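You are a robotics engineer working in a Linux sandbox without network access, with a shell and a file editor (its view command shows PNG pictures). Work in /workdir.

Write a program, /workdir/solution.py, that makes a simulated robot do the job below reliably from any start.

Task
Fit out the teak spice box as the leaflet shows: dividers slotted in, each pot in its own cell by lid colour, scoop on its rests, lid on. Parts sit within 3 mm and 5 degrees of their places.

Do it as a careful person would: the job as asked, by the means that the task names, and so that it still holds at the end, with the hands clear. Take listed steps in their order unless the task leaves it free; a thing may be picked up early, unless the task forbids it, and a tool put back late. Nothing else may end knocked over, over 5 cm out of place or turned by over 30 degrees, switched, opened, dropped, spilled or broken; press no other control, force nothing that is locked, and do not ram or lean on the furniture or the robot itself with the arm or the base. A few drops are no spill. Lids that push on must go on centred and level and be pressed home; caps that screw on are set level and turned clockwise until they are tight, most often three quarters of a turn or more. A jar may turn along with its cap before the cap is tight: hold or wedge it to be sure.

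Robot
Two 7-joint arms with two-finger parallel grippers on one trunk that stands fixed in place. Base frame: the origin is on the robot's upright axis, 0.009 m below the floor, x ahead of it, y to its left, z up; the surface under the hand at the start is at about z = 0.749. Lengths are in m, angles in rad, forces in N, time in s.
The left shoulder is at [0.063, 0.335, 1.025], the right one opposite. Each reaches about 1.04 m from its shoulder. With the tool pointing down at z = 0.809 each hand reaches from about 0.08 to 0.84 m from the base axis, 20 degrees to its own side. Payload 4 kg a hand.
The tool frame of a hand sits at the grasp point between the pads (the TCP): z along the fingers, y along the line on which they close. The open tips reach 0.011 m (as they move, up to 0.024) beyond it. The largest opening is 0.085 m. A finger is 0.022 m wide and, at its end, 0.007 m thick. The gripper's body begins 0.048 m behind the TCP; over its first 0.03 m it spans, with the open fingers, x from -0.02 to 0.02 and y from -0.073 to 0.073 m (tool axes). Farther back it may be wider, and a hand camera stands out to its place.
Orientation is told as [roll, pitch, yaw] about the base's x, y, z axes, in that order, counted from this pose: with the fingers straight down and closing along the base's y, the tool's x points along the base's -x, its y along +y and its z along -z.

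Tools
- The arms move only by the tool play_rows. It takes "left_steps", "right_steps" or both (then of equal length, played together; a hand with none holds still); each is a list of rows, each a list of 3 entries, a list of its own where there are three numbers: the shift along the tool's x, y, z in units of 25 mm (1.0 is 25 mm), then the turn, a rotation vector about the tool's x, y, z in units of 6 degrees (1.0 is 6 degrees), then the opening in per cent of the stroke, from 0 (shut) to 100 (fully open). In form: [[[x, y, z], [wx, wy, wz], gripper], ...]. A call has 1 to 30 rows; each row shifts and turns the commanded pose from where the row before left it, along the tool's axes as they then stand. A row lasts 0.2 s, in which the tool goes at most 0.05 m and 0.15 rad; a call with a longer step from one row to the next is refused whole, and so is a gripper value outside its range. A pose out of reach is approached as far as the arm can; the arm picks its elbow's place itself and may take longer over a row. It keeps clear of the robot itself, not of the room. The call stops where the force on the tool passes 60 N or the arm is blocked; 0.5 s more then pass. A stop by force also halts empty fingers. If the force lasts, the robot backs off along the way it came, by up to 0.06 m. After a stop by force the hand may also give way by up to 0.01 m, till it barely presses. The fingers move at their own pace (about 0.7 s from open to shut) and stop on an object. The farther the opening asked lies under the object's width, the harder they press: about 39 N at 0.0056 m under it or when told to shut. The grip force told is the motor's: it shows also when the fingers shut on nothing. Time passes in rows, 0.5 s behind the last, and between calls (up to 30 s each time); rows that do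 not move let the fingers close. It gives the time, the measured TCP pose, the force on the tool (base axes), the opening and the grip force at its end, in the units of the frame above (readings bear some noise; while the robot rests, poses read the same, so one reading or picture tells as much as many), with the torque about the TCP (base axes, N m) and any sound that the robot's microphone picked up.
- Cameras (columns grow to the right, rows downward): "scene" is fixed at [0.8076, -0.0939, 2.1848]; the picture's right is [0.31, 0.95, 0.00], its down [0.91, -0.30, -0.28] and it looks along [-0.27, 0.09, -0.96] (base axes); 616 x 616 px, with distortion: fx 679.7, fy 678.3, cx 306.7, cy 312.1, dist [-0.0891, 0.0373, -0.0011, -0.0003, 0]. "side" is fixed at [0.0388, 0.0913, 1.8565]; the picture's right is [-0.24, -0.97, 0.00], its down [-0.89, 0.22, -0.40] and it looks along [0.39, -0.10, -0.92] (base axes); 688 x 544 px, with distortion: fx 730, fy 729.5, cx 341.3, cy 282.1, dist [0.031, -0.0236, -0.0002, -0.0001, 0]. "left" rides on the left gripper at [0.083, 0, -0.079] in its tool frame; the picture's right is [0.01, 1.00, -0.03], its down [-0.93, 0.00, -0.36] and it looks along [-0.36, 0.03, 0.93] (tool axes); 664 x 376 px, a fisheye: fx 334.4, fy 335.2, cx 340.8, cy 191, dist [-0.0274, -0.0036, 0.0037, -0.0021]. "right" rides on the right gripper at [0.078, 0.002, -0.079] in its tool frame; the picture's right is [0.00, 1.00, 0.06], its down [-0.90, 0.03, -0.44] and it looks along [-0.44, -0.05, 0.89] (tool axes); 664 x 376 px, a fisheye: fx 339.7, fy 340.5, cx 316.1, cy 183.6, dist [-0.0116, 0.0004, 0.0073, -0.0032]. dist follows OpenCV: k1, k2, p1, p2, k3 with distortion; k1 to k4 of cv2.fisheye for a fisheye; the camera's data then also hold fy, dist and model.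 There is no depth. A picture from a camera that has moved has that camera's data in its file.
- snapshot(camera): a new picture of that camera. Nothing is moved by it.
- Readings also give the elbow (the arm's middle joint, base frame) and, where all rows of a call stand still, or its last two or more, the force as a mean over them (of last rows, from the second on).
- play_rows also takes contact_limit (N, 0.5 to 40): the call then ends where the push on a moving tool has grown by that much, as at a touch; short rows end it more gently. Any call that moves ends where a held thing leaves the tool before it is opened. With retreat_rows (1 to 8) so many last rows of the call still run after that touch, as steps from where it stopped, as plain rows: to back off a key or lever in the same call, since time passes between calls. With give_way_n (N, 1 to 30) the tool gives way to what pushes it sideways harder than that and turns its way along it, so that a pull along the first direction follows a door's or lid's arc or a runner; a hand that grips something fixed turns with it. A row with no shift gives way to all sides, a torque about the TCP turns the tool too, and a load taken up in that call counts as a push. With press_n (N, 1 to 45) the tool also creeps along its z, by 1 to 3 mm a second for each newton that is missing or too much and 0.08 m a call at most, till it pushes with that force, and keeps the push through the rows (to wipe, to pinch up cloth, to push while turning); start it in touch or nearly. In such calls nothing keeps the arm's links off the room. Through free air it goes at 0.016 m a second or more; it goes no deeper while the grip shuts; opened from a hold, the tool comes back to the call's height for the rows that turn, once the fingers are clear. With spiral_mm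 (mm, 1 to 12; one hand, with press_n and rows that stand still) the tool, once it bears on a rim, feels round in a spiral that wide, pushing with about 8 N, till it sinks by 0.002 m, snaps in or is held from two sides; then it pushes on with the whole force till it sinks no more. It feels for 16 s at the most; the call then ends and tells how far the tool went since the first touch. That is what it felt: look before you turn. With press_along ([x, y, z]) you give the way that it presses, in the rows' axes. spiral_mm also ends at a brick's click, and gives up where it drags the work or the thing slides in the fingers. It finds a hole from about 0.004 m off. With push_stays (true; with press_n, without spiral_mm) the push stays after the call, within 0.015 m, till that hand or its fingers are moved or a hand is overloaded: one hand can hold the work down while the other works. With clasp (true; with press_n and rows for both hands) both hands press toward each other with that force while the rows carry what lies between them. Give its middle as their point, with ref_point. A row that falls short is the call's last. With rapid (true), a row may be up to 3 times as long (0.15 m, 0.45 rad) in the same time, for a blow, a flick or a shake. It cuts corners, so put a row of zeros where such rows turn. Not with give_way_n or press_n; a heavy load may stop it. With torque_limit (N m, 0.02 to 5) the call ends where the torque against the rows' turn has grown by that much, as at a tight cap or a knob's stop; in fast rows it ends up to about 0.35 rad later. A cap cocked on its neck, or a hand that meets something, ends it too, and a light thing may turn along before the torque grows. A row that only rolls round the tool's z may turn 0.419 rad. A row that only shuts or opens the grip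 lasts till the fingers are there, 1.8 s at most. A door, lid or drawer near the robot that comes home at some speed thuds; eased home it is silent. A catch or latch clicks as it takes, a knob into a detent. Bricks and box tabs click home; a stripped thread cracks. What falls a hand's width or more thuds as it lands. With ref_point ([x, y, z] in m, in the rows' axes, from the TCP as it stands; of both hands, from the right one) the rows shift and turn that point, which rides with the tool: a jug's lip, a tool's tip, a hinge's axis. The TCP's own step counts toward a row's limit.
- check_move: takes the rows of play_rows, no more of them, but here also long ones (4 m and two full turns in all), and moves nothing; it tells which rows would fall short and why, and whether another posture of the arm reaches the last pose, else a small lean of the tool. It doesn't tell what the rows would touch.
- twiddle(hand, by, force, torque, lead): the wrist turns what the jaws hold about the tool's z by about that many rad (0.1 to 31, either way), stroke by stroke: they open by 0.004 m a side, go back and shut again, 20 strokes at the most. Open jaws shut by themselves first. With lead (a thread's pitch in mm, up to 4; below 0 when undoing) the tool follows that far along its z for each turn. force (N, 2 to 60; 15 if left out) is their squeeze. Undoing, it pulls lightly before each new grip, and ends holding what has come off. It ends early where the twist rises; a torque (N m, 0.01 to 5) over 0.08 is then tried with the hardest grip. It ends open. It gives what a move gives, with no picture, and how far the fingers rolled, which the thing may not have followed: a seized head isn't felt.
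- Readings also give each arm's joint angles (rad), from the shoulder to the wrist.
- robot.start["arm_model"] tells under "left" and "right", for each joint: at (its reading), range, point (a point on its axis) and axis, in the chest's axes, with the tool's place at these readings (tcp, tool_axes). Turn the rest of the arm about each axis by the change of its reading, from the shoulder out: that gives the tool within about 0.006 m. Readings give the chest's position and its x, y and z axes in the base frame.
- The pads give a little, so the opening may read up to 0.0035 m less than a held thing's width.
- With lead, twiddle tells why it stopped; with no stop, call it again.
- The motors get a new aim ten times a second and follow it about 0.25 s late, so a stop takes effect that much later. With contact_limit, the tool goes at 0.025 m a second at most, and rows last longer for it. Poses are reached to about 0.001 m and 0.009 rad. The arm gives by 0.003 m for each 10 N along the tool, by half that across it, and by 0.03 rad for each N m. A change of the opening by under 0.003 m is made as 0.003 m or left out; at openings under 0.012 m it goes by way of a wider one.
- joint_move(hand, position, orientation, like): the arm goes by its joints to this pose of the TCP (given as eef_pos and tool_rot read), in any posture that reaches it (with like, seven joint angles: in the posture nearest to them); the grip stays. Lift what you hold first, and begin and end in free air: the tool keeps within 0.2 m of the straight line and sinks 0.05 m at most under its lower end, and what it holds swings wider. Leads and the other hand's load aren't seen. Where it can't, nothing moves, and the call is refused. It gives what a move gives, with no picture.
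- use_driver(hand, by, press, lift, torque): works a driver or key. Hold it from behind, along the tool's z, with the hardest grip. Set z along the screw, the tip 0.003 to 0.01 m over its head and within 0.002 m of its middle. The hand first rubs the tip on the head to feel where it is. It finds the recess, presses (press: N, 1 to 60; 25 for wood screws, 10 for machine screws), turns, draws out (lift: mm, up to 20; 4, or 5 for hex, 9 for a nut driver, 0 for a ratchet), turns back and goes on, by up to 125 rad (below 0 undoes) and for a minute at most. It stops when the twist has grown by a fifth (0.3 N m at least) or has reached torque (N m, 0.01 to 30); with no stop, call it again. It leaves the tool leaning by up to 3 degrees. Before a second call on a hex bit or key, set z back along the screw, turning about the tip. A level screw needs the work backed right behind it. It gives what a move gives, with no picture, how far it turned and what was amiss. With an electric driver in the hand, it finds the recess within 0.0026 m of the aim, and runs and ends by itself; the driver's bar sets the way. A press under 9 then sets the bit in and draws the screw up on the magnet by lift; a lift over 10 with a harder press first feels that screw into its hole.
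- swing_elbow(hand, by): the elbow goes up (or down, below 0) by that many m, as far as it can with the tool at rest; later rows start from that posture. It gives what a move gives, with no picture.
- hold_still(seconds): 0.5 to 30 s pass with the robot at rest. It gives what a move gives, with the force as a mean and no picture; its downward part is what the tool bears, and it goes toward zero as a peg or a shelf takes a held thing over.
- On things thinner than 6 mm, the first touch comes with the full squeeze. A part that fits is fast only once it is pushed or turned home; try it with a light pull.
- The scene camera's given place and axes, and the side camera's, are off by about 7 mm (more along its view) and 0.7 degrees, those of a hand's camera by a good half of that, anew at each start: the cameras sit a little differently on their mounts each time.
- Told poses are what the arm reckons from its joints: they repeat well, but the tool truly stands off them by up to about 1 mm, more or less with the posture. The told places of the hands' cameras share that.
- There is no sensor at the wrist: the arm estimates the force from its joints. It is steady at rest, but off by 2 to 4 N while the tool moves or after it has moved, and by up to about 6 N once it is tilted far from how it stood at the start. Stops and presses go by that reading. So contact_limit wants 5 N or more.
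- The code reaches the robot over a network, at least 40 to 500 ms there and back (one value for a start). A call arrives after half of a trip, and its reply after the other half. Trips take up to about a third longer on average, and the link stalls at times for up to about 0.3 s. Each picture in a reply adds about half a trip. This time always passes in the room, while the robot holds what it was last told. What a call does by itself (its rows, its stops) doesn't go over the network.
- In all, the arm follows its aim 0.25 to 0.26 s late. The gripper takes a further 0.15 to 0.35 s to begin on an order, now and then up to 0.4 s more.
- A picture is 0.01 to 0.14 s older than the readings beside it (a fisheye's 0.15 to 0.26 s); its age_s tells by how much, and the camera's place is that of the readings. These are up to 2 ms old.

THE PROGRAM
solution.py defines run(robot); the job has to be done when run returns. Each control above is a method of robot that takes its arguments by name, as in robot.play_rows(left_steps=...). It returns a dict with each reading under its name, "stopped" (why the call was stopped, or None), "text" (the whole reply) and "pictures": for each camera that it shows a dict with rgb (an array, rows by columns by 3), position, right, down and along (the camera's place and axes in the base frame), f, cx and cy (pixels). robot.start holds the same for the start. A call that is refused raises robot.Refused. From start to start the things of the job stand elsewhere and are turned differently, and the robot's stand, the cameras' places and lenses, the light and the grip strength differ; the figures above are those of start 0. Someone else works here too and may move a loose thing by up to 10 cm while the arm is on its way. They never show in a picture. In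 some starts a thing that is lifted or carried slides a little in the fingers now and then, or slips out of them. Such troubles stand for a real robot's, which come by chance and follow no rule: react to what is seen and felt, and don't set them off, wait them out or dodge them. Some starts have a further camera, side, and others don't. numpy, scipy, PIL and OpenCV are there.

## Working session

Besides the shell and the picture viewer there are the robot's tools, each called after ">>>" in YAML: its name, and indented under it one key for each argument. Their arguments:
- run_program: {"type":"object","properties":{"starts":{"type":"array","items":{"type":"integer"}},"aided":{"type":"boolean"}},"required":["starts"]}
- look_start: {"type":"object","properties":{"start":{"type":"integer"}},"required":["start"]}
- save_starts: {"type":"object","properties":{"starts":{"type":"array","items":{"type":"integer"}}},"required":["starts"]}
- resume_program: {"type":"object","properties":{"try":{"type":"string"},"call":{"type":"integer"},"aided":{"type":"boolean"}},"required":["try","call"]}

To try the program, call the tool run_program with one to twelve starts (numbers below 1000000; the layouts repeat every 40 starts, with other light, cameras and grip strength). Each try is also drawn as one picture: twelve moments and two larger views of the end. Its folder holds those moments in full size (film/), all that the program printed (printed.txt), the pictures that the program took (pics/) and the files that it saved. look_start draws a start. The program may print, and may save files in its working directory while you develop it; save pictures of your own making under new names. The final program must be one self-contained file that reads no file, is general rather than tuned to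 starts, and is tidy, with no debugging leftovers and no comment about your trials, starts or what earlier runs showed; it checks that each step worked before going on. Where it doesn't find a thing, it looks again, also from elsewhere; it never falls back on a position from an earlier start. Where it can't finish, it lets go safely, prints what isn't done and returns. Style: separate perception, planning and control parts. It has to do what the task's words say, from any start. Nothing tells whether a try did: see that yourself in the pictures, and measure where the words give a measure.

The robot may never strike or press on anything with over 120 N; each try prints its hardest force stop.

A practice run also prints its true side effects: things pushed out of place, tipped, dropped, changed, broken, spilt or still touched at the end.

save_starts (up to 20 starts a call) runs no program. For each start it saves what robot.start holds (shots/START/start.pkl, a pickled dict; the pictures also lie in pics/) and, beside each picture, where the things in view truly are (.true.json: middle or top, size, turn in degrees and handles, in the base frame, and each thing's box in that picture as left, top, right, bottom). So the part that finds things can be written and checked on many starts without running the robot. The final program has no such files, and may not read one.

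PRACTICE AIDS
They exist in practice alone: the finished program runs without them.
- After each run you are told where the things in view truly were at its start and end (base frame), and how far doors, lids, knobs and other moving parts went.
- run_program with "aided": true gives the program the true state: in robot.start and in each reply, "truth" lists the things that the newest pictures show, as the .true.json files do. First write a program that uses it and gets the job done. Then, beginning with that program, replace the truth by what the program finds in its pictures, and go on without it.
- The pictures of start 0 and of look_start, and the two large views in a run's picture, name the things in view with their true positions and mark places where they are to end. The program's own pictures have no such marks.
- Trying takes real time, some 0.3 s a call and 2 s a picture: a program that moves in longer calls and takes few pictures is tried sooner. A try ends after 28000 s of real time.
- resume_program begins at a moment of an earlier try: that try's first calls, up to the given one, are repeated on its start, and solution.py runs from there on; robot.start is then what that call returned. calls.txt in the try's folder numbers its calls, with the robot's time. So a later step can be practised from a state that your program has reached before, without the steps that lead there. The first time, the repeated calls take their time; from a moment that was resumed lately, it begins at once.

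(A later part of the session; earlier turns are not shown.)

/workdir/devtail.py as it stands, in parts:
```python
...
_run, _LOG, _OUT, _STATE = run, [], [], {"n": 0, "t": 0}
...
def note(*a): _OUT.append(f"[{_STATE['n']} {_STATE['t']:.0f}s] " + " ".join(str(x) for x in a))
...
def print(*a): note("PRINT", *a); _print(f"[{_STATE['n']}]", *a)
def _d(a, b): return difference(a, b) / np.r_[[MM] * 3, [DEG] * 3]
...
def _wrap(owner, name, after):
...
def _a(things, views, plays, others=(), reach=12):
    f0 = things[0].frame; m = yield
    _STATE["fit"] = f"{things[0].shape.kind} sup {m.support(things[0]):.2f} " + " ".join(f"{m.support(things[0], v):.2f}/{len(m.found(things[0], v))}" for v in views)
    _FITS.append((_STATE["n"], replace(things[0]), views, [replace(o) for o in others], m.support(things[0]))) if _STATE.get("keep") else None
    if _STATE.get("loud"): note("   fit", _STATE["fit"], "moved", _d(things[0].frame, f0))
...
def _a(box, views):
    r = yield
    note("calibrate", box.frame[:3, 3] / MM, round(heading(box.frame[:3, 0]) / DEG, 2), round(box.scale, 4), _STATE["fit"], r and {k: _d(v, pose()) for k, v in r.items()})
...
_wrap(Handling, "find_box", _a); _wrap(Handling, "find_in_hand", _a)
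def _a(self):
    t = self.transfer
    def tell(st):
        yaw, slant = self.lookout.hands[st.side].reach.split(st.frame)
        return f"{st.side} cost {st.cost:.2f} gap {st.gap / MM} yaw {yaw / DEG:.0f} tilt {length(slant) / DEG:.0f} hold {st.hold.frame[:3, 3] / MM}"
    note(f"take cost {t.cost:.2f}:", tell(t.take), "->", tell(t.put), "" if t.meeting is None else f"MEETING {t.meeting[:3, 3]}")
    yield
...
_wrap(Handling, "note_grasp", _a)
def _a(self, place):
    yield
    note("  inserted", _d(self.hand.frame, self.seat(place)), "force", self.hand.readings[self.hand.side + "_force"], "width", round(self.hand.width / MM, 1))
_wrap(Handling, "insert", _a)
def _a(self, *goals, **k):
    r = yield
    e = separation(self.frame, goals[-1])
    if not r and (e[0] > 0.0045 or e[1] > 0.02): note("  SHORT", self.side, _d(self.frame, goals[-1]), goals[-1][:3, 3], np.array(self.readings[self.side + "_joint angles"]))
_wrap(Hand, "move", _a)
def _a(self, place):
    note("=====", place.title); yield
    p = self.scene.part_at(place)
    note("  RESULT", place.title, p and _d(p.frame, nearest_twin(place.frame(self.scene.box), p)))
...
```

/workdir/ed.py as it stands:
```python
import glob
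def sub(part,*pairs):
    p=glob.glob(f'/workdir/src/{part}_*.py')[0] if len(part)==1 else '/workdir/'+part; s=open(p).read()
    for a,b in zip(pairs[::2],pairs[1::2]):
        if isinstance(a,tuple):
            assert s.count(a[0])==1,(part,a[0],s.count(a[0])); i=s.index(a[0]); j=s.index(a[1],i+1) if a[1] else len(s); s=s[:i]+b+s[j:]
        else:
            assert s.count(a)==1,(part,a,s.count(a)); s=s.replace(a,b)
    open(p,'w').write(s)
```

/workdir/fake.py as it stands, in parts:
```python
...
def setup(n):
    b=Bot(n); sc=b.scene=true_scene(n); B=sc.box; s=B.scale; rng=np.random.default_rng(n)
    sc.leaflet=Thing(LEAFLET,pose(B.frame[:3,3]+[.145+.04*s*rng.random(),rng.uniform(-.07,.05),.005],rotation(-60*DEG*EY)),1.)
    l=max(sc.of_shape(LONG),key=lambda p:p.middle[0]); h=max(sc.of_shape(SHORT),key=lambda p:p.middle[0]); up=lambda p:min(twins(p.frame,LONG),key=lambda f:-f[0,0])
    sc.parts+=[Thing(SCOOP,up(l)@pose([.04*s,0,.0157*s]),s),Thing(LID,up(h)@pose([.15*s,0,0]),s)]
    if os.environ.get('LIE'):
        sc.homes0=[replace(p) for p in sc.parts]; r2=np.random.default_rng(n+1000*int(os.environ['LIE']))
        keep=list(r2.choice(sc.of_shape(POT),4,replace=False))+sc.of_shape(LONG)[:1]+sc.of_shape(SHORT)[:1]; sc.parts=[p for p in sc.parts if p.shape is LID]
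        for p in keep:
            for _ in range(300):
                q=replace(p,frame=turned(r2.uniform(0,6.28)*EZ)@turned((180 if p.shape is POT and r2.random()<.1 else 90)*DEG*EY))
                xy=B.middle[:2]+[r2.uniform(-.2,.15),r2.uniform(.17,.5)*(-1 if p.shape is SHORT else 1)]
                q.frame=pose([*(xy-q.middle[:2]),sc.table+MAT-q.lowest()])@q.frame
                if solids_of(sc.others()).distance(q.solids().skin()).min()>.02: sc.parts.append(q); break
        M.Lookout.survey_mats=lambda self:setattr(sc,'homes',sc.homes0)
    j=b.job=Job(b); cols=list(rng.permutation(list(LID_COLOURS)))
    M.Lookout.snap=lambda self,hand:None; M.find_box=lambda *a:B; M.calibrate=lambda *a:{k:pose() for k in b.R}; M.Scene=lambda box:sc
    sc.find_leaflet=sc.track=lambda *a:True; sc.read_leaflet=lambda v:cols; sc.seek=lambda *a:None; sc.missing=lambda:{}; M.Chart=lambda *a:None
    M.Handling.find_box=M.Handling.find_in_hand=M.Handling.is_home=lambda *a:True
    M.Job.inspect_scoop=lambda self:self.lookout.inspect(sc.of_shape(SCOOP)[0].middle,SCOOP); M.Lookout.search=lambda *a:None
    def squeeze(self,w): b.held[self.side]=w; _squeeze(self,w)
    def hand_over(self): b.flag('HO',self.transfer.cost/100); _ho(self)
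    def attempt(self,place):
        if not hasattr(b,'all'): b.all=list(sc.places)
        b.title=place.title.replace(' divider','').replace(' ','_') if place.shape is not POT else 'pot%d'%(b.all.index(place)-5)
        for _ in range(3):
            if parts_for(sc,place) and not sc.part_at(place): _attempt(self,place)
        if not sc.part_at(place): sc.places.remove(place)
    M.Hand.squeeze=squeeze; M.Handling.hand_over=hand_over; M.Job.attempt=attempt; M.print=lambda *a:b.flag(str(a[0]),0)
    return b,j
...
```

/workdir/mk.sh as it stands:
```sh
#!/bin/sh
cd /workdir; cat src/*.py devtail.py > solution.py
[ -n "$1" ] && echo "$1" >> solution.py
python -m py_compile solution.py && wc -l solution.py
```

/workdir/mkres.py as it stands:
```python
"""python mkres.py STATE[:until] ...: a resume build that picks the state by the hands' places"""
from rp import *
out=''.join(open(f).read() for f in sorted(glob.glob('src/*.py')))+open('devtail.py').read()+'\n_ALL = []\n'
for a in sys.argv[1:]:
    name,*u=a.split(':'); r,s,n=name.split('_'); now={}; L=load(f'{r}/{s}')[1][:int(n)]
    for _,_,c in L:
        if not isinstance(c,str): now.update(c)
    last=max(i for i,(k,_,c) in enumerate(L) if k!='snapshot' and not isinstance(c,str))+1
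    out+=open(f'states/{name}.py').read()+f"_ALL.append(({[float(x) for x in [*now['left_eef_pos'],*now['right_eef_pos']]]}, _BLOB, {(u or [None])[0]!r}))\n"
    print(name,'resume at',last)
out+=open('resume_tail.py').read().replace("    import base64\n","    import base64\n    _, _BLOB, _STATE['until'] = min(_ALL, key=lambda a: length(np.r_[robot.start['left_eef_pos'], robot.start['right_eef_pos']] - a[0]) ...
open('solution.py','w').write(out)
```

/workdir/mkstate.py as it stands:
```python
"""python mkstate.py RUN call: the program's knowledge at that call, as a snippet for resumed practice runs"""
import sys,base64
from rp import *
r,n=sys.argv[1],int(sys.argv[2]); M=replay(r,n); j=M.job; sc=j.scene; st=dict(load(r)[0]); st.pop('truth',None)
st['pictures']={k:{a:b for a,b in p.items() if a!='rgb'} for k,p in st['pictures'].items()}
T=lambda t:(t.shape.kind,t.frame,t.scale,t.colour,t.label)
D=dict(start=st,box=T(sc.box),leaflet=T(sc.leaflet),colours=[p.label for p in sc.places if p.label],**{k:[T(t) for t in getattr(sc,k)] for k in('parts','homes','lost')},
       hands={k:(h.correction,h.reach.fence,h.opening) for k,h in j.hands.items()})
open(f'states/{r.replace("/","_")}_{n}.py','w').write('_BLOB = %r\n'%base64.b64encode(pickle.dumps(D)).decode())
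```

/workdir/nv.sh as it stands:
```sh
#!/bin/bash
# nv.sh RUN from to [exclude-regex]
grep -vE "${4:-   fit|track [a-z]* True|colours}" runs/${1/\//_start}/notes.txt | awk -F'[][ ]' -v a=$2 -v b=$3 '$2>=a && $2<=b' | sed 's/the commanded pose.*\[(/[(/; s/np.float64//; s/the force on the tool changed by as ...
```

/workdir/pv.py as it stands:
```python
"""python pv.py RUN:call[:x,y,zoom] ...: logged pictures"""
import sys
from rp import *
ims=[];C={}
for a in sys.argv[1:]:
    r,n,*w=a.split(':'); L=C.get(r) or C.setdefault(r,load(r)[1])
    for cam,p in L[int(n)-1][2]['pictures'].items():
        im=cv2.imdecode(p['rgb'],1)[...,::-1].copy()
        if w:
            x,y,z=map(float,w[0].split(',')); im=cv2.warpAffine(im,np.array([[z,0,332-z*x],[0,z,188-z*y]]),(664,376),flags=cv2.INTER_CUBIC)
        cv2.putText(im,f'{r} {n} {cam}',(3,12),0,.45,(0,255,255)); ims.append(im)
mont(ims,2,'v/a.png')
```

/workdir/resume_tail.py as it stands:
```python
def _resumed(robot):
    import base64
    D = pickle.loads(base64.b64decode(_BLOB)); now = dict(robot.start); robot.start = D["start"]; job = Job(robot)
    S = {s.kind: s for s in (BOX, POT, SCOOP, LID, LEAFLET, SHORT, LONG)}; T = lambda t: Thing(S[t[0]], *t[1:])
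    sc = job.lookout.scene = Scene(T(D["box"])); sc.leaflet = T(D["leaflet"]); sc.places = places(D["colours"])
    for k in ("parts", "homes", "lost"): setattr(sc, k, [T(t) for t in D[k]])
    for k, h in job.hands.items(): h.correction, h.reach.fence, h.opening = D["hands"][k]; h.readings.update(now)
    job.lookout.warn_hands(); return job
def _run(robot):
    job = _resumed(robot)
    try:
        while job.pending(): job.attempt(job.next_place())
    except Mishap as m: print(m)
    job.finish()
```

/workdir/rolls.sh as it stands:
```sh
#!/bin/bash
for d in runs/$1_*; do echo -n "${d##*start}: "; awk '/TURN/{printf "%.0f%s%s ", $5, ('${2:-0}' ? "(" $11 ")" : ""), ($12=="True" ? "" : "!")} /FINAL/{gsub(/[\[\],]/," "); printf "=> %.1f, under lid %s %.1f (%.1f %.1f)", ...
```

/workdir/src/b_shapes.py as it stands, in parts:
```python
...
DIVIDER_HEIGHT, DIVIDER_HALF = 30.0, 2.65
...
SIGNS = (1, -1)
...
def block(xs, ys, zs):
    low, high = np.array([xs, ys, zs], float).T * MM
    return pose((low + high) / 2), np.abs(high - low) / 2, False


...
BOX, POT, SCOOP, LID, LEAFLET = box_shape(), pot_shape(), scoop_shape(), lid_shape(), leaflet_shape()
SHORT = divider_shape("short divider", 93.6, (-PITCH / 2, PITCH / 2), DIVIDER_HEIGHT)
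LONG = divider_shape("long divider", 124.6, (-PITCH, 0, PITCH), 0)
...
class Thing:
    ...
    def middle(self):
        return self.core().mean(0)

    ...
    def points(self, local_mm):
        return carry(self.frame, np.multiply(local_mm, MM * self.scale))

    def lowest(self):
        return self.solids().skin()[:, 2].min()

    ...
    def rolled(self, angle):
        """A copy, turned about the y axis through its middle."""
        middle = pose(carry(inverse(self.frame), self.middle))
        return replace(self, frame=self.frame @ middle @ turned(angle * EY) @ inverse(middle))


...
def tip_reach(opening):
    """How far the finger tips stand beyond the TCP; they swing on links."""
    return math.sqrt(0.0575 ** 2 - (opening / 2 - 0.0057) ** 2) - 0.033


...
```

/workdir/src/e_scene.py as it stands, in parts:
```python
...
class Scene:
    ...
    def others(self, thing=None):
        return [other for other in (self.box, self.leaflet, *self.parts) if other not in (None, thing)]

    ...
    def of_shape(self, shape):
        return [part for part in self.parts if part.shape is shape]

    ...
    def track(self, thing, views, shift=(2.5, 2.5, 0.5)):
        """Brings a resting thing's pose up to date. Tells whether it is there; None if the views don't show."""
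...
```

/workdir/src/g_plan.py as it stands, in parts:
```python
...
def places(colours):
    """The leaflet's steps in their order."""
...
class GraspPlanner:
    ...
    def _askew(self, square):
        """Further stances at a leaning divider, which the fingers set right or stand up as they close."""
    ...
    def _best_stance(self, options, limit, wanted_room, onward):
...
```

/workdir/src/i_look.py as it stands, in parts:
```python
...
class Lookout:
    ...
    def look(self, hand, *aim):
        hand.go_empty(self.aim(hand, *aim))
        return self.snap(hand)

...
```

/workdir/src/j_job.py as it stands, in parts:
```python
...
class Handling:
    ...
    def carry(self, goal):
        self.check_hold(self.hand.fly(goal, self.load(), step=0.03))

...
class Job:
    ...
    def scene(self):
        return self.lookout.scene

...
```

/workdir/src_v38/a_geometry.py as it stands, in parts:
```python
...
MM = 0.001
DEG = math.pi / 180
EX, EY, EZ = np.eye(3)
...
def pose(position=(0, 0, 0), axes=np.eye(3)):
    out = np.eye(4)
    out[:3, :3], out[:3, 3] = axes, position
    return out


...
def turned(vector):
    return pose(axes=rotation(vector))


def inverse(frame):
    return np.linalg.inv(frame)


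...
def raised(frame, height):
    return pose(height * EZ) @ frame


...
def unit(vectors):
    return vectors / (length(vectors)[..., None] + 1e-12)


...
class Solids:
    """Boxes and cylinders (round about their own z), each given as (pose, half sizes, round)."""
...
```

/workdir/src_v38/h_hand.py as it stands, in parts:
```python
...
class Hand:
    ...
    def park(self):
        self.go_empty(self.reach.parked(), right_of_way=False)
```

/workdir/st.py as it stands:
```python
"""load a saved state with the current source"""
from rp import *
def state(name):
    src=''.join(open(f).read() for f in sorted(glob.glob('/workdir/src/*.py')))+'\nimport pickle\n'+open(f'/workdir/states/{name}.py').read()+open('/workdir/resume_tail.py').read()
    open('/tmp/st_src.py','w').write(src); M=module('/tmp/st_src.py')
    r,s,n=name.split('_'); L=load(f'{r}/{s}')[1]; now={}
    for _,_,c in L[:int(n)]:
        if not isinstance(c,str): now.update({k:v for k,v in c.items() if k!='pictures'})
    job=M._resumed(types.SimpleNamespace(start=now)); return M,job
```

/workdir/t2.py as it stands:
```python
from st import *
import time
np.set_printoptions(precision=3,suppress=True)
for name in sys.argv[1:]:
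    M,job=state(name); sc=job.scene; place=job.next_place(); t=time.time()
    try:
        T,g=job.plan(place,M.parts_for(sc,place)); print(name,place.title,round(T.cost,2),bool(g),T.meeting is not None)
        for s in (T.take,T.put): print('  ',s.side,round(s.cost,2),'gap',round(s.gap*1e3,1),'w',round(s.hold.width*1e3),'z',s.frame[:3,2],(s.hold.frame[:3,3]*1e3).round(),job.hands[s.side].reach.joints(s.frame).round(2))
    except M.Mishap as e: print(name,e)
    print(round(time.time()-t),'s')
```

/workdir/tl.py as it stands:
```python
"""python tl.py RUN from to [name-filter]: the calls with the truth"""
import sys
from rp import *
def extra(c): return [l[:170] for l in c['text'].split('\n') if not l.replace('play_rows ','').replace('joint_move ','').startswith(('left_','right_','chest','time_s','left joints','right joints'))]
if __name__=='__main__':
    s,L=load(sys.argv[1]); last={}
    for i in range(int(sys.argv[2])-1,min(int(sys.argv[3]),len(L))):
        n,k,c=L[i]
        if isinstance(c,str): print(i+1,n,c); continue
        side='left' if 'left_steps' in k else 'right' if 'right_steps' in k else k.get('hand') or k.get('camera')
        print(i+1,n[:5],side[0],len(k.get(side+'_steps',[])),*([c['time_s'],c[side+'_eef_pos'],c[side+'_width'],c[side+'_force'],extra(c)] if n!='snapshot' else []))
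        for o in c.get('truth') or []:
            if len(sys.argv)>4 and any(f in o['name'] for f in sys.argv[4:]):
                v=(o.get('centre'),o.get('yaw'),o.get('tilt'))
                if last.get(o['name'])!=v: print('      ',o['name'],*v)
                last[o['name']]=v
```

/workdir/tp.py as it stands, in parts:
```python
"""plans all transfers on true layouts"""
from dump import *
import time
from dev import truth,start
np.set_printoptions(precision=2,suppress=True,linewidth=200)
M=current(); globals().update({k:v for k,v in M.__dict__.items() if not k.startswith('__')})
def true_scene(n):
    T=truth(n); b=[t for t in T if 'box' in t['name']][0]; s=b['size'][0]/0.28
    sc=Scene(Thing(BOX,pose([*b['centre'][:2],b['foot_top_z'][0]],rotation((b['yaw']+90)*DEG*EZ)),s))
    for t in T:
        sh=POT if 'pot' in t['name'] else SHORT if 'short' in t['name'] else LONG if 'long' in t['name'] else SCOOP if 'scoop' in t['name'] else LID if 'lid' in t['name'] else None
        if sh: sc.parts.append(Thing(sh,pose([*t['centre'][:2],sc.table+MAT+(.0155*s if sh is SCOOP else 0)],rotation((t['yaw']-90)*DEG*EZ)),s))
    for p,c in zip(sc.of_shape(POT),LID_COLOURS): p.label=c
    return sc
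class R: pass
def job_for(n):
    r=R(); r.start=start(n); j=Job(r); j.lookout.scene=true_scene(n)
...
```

```bash
cd /workdir && sed -i 's/sc.read_leaflet=lambda v:cols/sc.read_leaflet=lambda v:[cols,cols]/' fake.py; ./nv.sh 038/311 36 66 | grep -v "pot\|RESULT\|lose" | cut -c1-190; python tl.py 038/311 52 58 | cut -c1-220;  python tl.py 038/311 119 125 | cut -c1-220; grep -n snapshot runs/038_start311/calls.txt | awk -F: '$1>48 && $1<120{printf $1" "}'
```

```text
[38 101s] add lid 0.79 [ 607.8 -332.7 778.6] lean 0.1 x [ 0.99 0.15 -0. ] z [ 0. -0. 1.] None
[38 101s] add short divider 0.82 [ 479.9 -351.7 751.4] lean 0.2 x [ 0.99 0.15 -0. ] z [ 0. -0. 1.] None
[38 101s] add short divider 0.81 [ 447.6 -356.5 751.9] lean 0.3 x [0.99 0.15 0. ] z [-0. -0. 1.] None
[38 101s] add short divider 0.79 [ 426.9 -360.5 750.7] lean 0.6 x [0.99 0.14 0. ] z [-0. -0.01 1. ] None
[47 124s] add long divider 0.83 [349.8 320.2 751.5] lean 0.3 x [1. 0.06 0. ] z [-0. 0. 1.] None
[47 124s] add long divider 0.76 [382.5 322. 751.1] lean 0.2 x [ 1. 0.06 -0. ] z [0. 0. 1.] None
[47 124s] add scoop 0.79 [424.4 324. 751.9] lean 5.6 x [0.99 0.07 0.1 ] z [-0.1 0.01 1. ] None
[47 124s] ===== right short divider
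[50 162s] take cost 3.15: right cost 2.45 gap 6.0 yaw -262 tilt 0 hold [ 0. 0. 42.81] -> right cost 0.03 gap 6.0 yaw -183 tilt 0 hold [ 0. 0. 42.81] 
[54 180s] width 4.8 of 4.6 err [ 0.57 0.32 0.52 -0.03 -0.02 -0.06] force [0.3, 3.5, 4.3]
[65 197s] inserted [ 0.82 0.11 -0.05 1.44 -0.16 -0.06] force [2.3, -1.3, 5.4] width 4.8
52 play_ r 5 175.6 [0.4475, -0.3576, 0.8165] 0.0172 [1.5, 1.5, 2.5] []
53 play_ r 13 178.8 [0.4481, -0.357, 0.7823] 0.0172 [0.5, 3.8, 4.9] []
54 play_ r 2 180.1 [0.4482, -0.3569, 0.7818] 0.0048 [0.3, 3.5, 4.3] []
55 play_ r 8 182.3 [0.4486, -0.3574, 0.7937] 0.0048 [0.5, 1.4, -0.1] []
56 play_ r 4 183.7 [0.4488, -0.3578, 0.8523] 0.0048 [1.0, 2.1, 0.0] []
57 play_ r 18 187.8 [0.5857, -0.0434, 0.8529] 0.0048 [2.3, 2.1, 0.6] []
58 play_ r 5 189.4 [0.5874, -0.0438, 0.8235] 0.0048 [1.0, 0.4, 1.4] []
119 play_ r 20 428.1 [0.4291, -0.3601, 0.8323] 0.0524 [0.5, 1.7, 1.7] []
120 play_ r 5 429.7 [0.4286, -0.3604, 0.7988] 0.0524 [1.0, 0.9, 0.8] []
121 play_ r 13 432.8 [0.4287, -0.359, 0.7618] 0.0524 [0.9, 0.8, 2.6] []
122 play_ r 2 434.4 [0.4286, -0.359, 0.7621] 0.0248 [0.2, 1.2, 3.7] []
123 play_ r 12 437.4 [0.4286, -0.359, 0.7621] 0.0248 [0.1, 1.5, 3.9] []
124 play_ r 2 438.9 [0.4286, -0.359, 0.7621] 0.0529 [0.6, 1.5, 3.4] []
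125 play_ r 7 440.9 [0.4284, -0.3583, 0.7922] 0.0529 [1.8, 1.6, -0.4] []
50 59 60 64 65 69 70 73 76 78 80 82 84 86 90 95 104 105 109 110 114 115 118 
```

```bash
cd /workdir && python pv.py 038/311:50:320,170,1.8 038/311:73:320,170,1.8 038/311:118:320,170,1.8 038/311:140:320,170,2.2; sed -n '/^def finger_solids/,/^def /p;/^def tip_reach/,/^$/p' src/b_shapes.py; grep -n -B1 -A3 "^WRIST_SOLIDS" src/b_shapes.py
```

```text
def tip_reach(opening):
    """How far the finger tips stand beyond the TCP; they swing on links."""
    return math.sqrt(0.0575 ** 2 - (opening / 2 - 0.0057) ** 2) - 0.033

def finger_solids(opening):
    inner, tip, solids = opening / 2 / MM, tip_reach(opening) / MM, []
    for sign in SIGNS:
        solids += [block((-11, 11), (sign * inner, sign * (inner + 7)), (tip - 38, tip)),
                   block((-9, 9), (sign * inner, sign * (inner + 12.5)), (tip - 38, tip - 10)),
                   block((-17, 17), (sign * inner, sign * (inner + 32)), (-48, tip - 38))]
    return Solids(solids)


WRIST_SOLIDS = Solids([block((-20, 20), (-73, 73), (-78, -48)), drum(45, -330, -78),
                       block((40, 105), (-25, 25), (-115, -65))])
OPEN_HAND = (WRIST_SOLIDS + finger_solids(STROKE)).skin()[::3]
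237-
238:WRIST_SOLIDS = Solids([block((-20, 20), (-73, 73), (-78, -48)), drum(45, -330, -78),
239-                       block((40, 105), (-25, 25), (-115, -65))])
240-OPEN_HAND = (WRIST_SOLIDS + finger_solids(STROKE)).skin()[::3]
```

View /workdir/v/a.png

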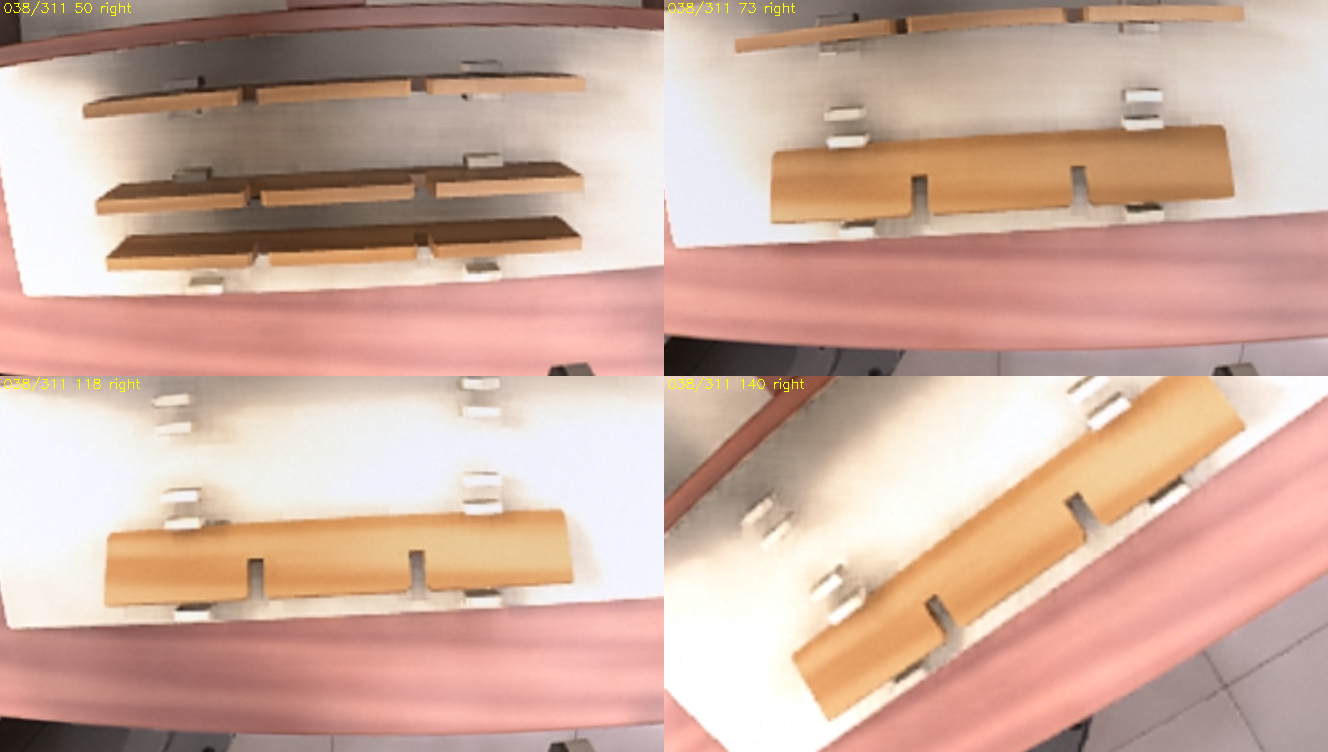

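```bash
cd /workdir && python - <<'E'
from ed import sub
sub('b','''HOLDERS = {shape: Solids(block((-half, half), (sign * along - 6, sign * along + 6), heights) for sign in SIGNS)
           for shape, half, along, heights in ((SCOOP, 12, 30, (-15, 2)), (LONG, 7, 83, (0, 13)),
                                               (SHORT, 7, 62, (0, 13)))}''','''HOLDER_HEIGHT = 13
HOLDERS = {shape: Solids(block((-half, half), (sign * along - 6, sign * along + 6), heights) for sign in SIGNS)
           for shape, half, along, heights in ((SCOOP, 12, 30, (-15, 2)), (LONG, 7, 83, (0, HOLDER_HEIGHT)),
                                               (SHORT, 7, 62, (0, HOLDER_HEIGHT)))}''')
sub('g',('    def _askew(self, square):','    def _best_stance('),'''    def _askew(self, square):
        """Further stances at a leaning divider, which the fingers set right or stand up as they close."""
        part, hold = self.part, square.hold
        slant, pads = math.atan(part.frame[2, 0] / part.frame[2, 2]), (tip_reach(hold.width) - 0.004) * EZ
        is_flat, pivot = abs(slant) > 72 * DEG, pose(carry(square.frame, pads))
        skews = (10, 19, 28) if hold.width < 0.01 else (9,) if is_flat else ()
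        options = [replace(square, cost=(skew / 14) ** 2,
                           frame=pivot @ turned(sign * skew * DEG * part.frame[:3, 1]) @ inverse(pivot) @ square.frame)
                   for skew, sign in itertools.product(skews, SIGNS)]
        frame, sweep = stood_up(part, slant)
        if not is_flat and carry(frame @ hold.frame, pads)[2] < part.middle[2]:
            options.append(replace(square, cost=0.5, frame=frame @ hold.frame, gap=sweep))
        return options

''','''@dataclass
class Stance:''','''def stood_up(divider, slant):
    """The frame of a slanting divider once its foot is pushed up to the holders it leans on, and that foot's way."""
    half = DIVIDER_HEIGHT / 2 * abs(math.sin(slant))
    beyond = np.clip(HOLDER_HEIGHT * abs(math.tan(slant)) - half - 4, 0, 7)
    toward = unit(divider.frame[2, 2] * divider.frame[:3, 2] * [1, 1, 0])
    stood, size = divider.rolled(slant), divider.scale * MM
    frame = pose(beyond * size * toward) @ raised(stood.frame, divider.lowest() - stood.lowest())
    return frame, (0.9 * half + beyond) * size


@dataclass
class Stance:''')
E
timeout 500 python mkstate.py 038/311 115; python t2.py 038_311_115 033_249_173 033_251_125
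```

```text
038_311_115 left short divider 8.4 True False
   right 0.76 gap 28.5 w 5 z [ 0. -0. -1.] [ 0.  0. 25.] [-0.08  0.63 -0.    2.15  0.    0.37 -1.35]
   right 5.64 gap 6.0 w 5 z [-0.001  0.001 -1.   ] [ 0.  0. 25.] [ 0.64  1.11 -0.    0.9  -0.    1.13 -0.69]
20 s
033_249_173 front long divider 10.18 True True
   right 0.54 gap 29.1 w 5 z [ 0.005  0.175 -0.985] [ 0. 13.  1.] [ 1.01  1.12  0.    0.86 -0.1   1.01  0.58]
   left 0.09 gap 6.0 w 5 z [ 0.029 -0.171 -0.985] [ -0. -22.  37.] [ 0.78  0.98  0.51  1.26 -0.69  0.97  1.31]
48 s
033_251_125 left short divider 10.32 True True
   right 1.32 gap 22.6 w 5 z [-0.013  0.175 -0.985] [  0. -19.   1.] [-0.49  0.56 -0.    2.36 -0.45  0.35 -0.58]
   left 0.09 gap 6.0 w 5 z [-0.172  0.03  -0.985] [-0. 13. 37.] [ 0.78  1.12  0.47  0.94 -0.49  1.34 -0.19]
35 s
```

```bash
cd /workdir && python mkres.py "038_311_115:left short divider" "033_249_173:front long divider" "033_251_125:left short divider"
```

```text
038_311_115 resume at 113
033_249_173 resume at 171
033_251_125 resume at 123
```

>>> resume_program:
  try: "038_start311"
  call: 113

```text
start 311: the program ran to its end; ended at 461 s after 28 calls; force stops 0; side effects: none; picture: runs/039_start311/film.png
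truly, at the start (base frame, m): teak spice box middle [0.576, 0.01, 0.75], turned -93.0 degrees; short divider middle [0.427, -0.361, 0.751], turned 98.0 degrees; short divider middle [0.447, -0.357, 0.751], turned 99.0 degrees; short divider middle [0.48, -0.352, 0.751], turned 99.0 degrees; long divider middle [0.35, 0.319, 0.751], turned 93.0 degrees; long divider middle [0.382, 0.32, 0.751], turned 93.0 degrees; turmeric pot middle [0.474, 0.217, 0.766], turned 63.0 degrees; pepper pot middle [0.644, 0.226, 0.766], turned -171.0 degrees; chilli pot middle [0.559, 0.295, 0.766], turned -111.0 degrees; salt pot middle [0.626, 0.37, 0.766], turned 160.0 degrees; cardamom pot middle [0.553, 0.233, 0.766], turned 65.0 degrees; urad dal pot middle [0.473, 0.285, 0.766], turned 179.0 degrees; cloves pot middle [0.561, 0.438, 0.766], turned -36.0 degrees; toor dal pot middle [0.545, 0.355, 0.766], turned 95.0 degrees; cumin pot middle [0.487, 0.373, 0.766], turned -33.0 degrees; hing pot middle [0.62, 0.429, 0.766], turned 19.0 degrees
truly, at the end (base frame, m): teak spice box middle [0.576, 0.01, 0.75], turned -93.0 degrees; short divider middle [0.592, 0.064, 0.753], turned 177.0 degrees; short divider middle [0.588, -0.045, 0.753], turned 177.0 degrees; short divider middle [0.591, 0.009, 0.753], turned 177.0 degrees; long divider middle [0.35, 0.319, 0.751], turned 93.0 degrees; long divider middle [0.382, 0.32, 0.751], turned 93.0 degrees; turmeric pot middle [0.474, 0.217, 0.766], turned 63.0 degrees; pepper pot middle [0.644, 0.226, 0.766], turned -171.0 degrees; chilli pot middle [0.559, 0.295, 0.766], turned -111.0 degrees; salt pot middle [0.626, 0.37, 0.766], turned 160.0 degrees; cardamom pot middle [0.553, 0.233, 0.766], turned 65.0 degrees; urad dal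 pot middle [0.473, 0.285, 0.766], turned 179.0 degrees; cloves pot middle [0.561, 0.438, 0.766], turned -36.0 degrees; toor dal pot middle [0.545, 0.355, 0.766], turned 95.0 degrees; cumin pot middle [0.487, 0.373, 0.766], turned -33.0 degrees; hing pot middle [0.62, 0.429, 0.766], turned 19.0 degrees
[26] dev stop
[28] not done: back long divider, front long divider, blue pot, red pot, black pot, yellow pot, orange pot, purple pot, white pot, green pot, grey pot, teal pot, pink pot, brown pot, scoop, lid
[28] real 132 cpu 49 elbow (0.3401, 27)
```

>>> resume_program:
  try: "033_start249"
  call: 171

```text
start 249: the program ran to its end; ended at 735 s after 53 calls; force stops 0; side effects: none; picture: runs/040_start249/film.png
truly, at the start (base frame, m): teak spice box middle [0.602, -0.039, 0.765], turned -81.0 degrees; short divider middle [0.4, -0.356, 0.766], turned 83.0 degrees; short divider middle [0.429, -0.359, 0.766], turned 88.0 degrees; short divider middle [0.464, -0.352, 0.766], turned 88.0 degrees; long divider middle [0.406, 0.272, 0.766], turned -92.0 degrees; long divider middle [0.44, 0.271, 0.766], turned 88.0 degrees; turmeric pot middle [0.622, 0.383, 0.781], turned -45.0 degrees; pepper pot middle [0.617, 0.316, 0.781], turned 126.0 degrees; chilli pot middle [0.702, 0.239, 0.781], turned 28.0 degrees; salt pot middle [0.687, 0.171, 0.781], turned -34.0 degrees; cardamom pot middle [0.684, 0.296, 0.781], turned 91.0 degrees; urad dal pot middle [0.545, 0.381, 0.781], turned -47.0 degrees; cloves pot middle [0.695, 0.355, 0.781], turned 63.0 degrees; toor dal pot middle [0.619, 0.148, 0.781], turned -49.0 degrees; cumin pot middle [0.554, 0.239, 0.781], turned 65.0 degrees; hing pot middle [0.545, 0.314, 0.781], turned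 -61.0 degrees
truly, at the end (base frame, m): teak spice box middle [0.602, -0.039, 0.765], turned -81.0 degrees; short divider middle [0.626, -0.092, 0.768], turned 9.0 degrees; short divider middle [0.617, -0.037, 0.768], turned 10.0 degrees; short divider middle [0.607, 0.018, 0.768], turned 9.0 degrees; long divider middle [0.589, -0.042, 0.768], turned 99.0 degrees; long divider middle [0.644, -0.032, 0.768], turned 99.0 degrees; turmeric pot middle [0.621, 0.383, 0.781], turned -45.0 degrees; pepper pot middle [0.616, 0.316, 0.781], turned 126.0 degrees; chilli pot middle [0.702, 0.239, 0.781], turned 28.0 degrees; salt pot middle [0.687, 0.171, 0.781], turned -34.0 degrees; cardamom pot middle [0.683, 0.296, 0.781], turned 91.0 degrees; urad dal pot middle [0.544, 0.381, 0.781], turned -47.0 degrees; cloves pot middle [0.695, 0.355, 0.781], turned 63.0 degrees; toor dal pot middle [0.618, 0.148, 0.781], turned -49.0 degrees; cumin pot middle [0.553, 0.239, 0.781], turned 65.0 degrees; hing pot middle [0.544, 0.314, 0.781], turned -61.0 degrees
[50] dev stop
[53] not done: blue pot, red pot, black pot, yellow pot, orange pot, purple pot, white pot, green pot, grey pot, teal pot, pink pot, brown pot, scoop, lid
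[53] real 313 cpu 107 elbow (0.3459, 27)
```

>>> resume_program:
  try: "033_start251"
  call: 123

```text
start 251: the program ran to its end; ended at 545 s after 45 calls; force stops 0; side effects: none; picture: runs/041_start251/film.png
truly, at the start (base frame, m): teak spice box middle [0.536, -0.084, 0.756], turned -100.0 degrees; short divider middle [0.293, -0.404, 0.757], turned 94.0 degrees; short divider middle [0.327, -0.401, 0.757], turned 94.0 degrees; short divider middle [0.361, -0.399, 0.757], turned 94.0 degrees; long divider middle [0.337, 0.236, 0.757], turned 86.0 degrees; long divider middle [0.371, 0.234, 0.757], turned -93.0 degrees; turmeric pot middle [0.621, 0.182, 0.771], turned -74.0 degrees; pepper pot middle [0.685, 0.396, 0.764], turned 105.0 degrees; chilli pot middle [0.49, 0.316, 0.771], turned 0.0 degrees; salt pot middle [0.53, 0.126, 0.771], turned 166.0 degrees; cardamom pot middle [0.541, 0.279, 0.771], turned -92.0 degrees; urad dal pot middle [0.586, 0.406, 0.764], turned 168.0 degrees; cloves pot middle [0.481, 0.175, 0.771], turned -95.0 degrees; toor dal pot middle [0.63, 0.246, 0.771], turned 109.0 degrees; cumin pot middle [0.456, 0.111, 0.771], turned 91.0 degrees; hing pot middle [0.464, 0.26, 0.771], turned -26.0 degrees
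truly, at the end (base frame, m): teak spice box middle [0.536, -0.084, 0.756], turned -100.0 degrees; short divider middle [0.541, -0.141, 0.759], turned 170.0 degrees; short divider middle [0.56, -0.031, 0.759], turned 170.0 degrees; short divider middle [0.55, -0.086, 0.759], turned 170.0 degrees; long divider middle [0.337, 0.236, 0.757], turned 86.0 degrees; long divider middle [0.371, 0.234, 0.757], turned -93.0 degrees; turmeric pot middle [0.621, 0.182, 0.771], turned -74.0 degrees; pepper pot middle [0.685, 0.396, 0.764], turned 105.0 degrees; chilli pot middle [0.49, 0.316, 0.771], turned 0.0 degrees; salt pot middle [0.53, 0.126, 0.771], turned 166.0 degrees; cardamom pot middle [0.541, 0.279, 0.771], turned -92.0 degrees; urad dal pot middle [0.586, 0.406, 0.764], turned 168.0 degrees; cloves pot middle [0.481, 0.175, 0.771], turned -95.0 degrees; toor dal pot middle [0.63, 0.246, 0.771], turned 109.0 degrees; cumin pot middle [0.456, 0.111, 0.771], turned 91.0 degrees; hing pot middle [0.464, 0.26, 0.771], turned -26.0 degrees
[43] dev stop
[45] not done: back long divider, front long divider, blue pot, red pot, black pot, yellow pot, orange pot, purple pot, white pot, green pot, grey pot, teal pot, pink pot, brown pot, scoop, lid
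[45] real 247 cpu 79 elbow (0.342, 28)
```

```bash
cd /workdir && for r in 031 033 038; do ./rolls.sh $r; done | grep "=>" | sed 's/.*=> \([-0-9.]*\), under lid [A-Za-z]* \([-0-9.]*\).*/\1 \2/' | python -c "
import sys,numpy as np
a=np.loadtxt(sys.stdin);print(len(a),a.mean(0),a.std(0),np.corrcoef(a.T)[0,1],np.diff(a).std());print(a.T)"; sed -n '/^def scoop_shape/,/^def lid_shape/p' src/b_shapes.py; grep -n "FINAL\|TURN\|scoop" runs/038_start295/notes.txt | tail -8 | cut -c1-200; grep -n snapshot runs/038_start295/calls.txt | awk -F: '$1>455{printf $1" "}'
```

```text
32 [-0.0875   -0.340625] [1.52063926 3.39860811] 0.5142542652585947 2.923609111077437
[[ 1.1 -1.4 -3.2 -2.4  2.2  0.8  1.2 -0.4 -0.5  0.4 -2.2 -1.1  0.8  0.9
   1.2 -1.8  1.1  0.1  2.6  0.4  2.7  0.3  0.1 -2.8 -0.5 -2.5 -1.5 -1.
   0.8  0.4  0.2  1.2]
 [ 2.7 -2.  -4.2 -0.7  0.7  1.3  2.4 -0.4  1.6 -1.3 -1.5 -1.7 -2.5 -2.1
  10.4 -3.6 -1.9 -7.9  6.9  1.7  3.3 -4.7  1.5 -3.6 -4.2 -0.7  0.1 -1.9
   2.2  1.  -1.5 -0.3]]
def scoop_shape():
    """A round handle, and a round head with a hollow that opens at its top and its end."""
    def around(radius, angles, y):
        return chain(np.c_[radius * np.sin(angles * DEG), y + 0 * angles, radius * np.cos(angles * DEG)])

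    lip, corner, span = -64.7, 55.5, np.linspace(-1, 1, 9)
    sweep = np.linspace(-1.5, 1.5, 13)
    edges = [around(11.3, np.linspace(corner, 360 - corner, 11), lip), around(3.7, np.linspace(0, 360, 7), 64.4),
             around(11.4, corner * np.sin(sweep), lip + 19.4 * np.cos(sweep) ** 0.75),
             chain(np.c_[9.2 * span, lip + 0 * span, 4.8 * span ** 2 + 3.5 * span ** 6 - 2])]
    solids = [drum(HANDLE_RADIUS, -45, 63, ALONG_Y), drum(10.8, -45.2, -43.2, ALONG_Y),
              block((-7.7, 7.7), (-64.5, -45), (-7.7, -2)), block((-3.5, 3.5), (-64.5, -45), (-10.5, -2))]
    solids += [block((sign * 8.5, sign * 10.5), (-64.5, -45), (-3.5, 3.5)) for sign in SIGNS]
    barrels = [(ALONG_Y, HANDLE_RADIUS, -36, 60, 12), (ALONG_Y, BOWL_RADIUS, -58, -44, 3)]
    return Shape("scoop", Solids(solids), np.vstack(edges), line((0, -65, 0), (0, 65, 0), 9), barrels)


def lid_shape():
290:[456 1165s] track  True scoop sup 0.70 0.70/58 moved [-0.37 -0.15 -0.17  0.78  0.93  0.1 ]
293:[466 1190s] TURN roll -10.4 by 10.4 shift -0.5 aside 0.0 True
294:[468 1190s] track  True scoop sup 0.60 0.47/50 0.69/60 moved [ 0.09  0.31 -0.23  0.13  8.99 -0.13]
295:[468 1190s] track  True scoop sup 0.61 0.50/52 0.67/60 moved [-0.02 -0.02 -0.02  0.01  1.71 -0.07]
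296:[468 1190s]   RESULT scoop [-0.26 -0.21  0.72 -0.73  0.03 -0.03]
318:[503 1283s] track  True scoop sup 0.61 0.59/51 0.59/52 moved [ 0.63 -0.23 -0.17  0.46 -4.57  0.29]
319:[503 1283s] track  True scoop sup 0.61 0.59/51 0.59/52 moved [ 0.01 -0.03 -0.02  0.08 -0.45  0.02]
320:[503 1283s] FINAL scoop [True, True] [-0.25 -0.22  0.72 -0.73  0.28 -0.04] [ 0.4  -0.45  0.53  0.02 -4.71  0.25]
456 467 468 472 480 481 483 484 488 489 494 495 499 503 
```

```bash
cd /workdir && python - <<'E'
from ed import sub
sub('devtail.py',('def _a(self):\n    if self.scene and self.scene.places and self.scene.part_at',None),'''def _a(self, place):
    if place.shape is LID and self.attempts[place] == 1 and self.scene.of_shape(SCOOP):
        sc = self.scene; p0 = sc.of_shape(SCOOP)[0]; f = sc.places[-2].frame(sc.box); before = _d(inverse(f) @ p0.frame, pose()); h = self.hands["right"]; h.partner.park()
        views = [self.lookout.look(h, p0.points((0, -55, 0)), *a) for a in ((0.16, 160, 0), (0.18, 90, -20), (0.16, 90, 0), (0.17, 45, 15), (0.16, 0, 0), (0.16, -90, 0))]; keep = sc.parts
        sc.parts = [q for q in keep if q.shape is not SCOOP]; out = []
        for V in [views] + [[v] for v in views]:
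            p = replace(p0); [sc.track(p, V, (1.5, 1.5, 1.0)) for _ in range(2)]; out.append(_d(inverse(f) @ p.frame, pose()))
        sc.parts = keep; _STATE["scoop"] = (replace(p0), f, views, sc.others(p0))
        note("FINAL scoop", [True, True], before, out[0]); note("VIEWS", np.array([before] + out)[:, 4])
    yield
_wrap(Job, "fill", _a)
''')
E
./mk.sh && awk 'length>120' src/*.py; timeout 500 python fake.py 20 2>&1 | tail -5 | cut -c1-250
```

```text
2501 solution.py
20 [ 0.6  -0.03] t793 jm3 cpu40 start:rack68@3
```

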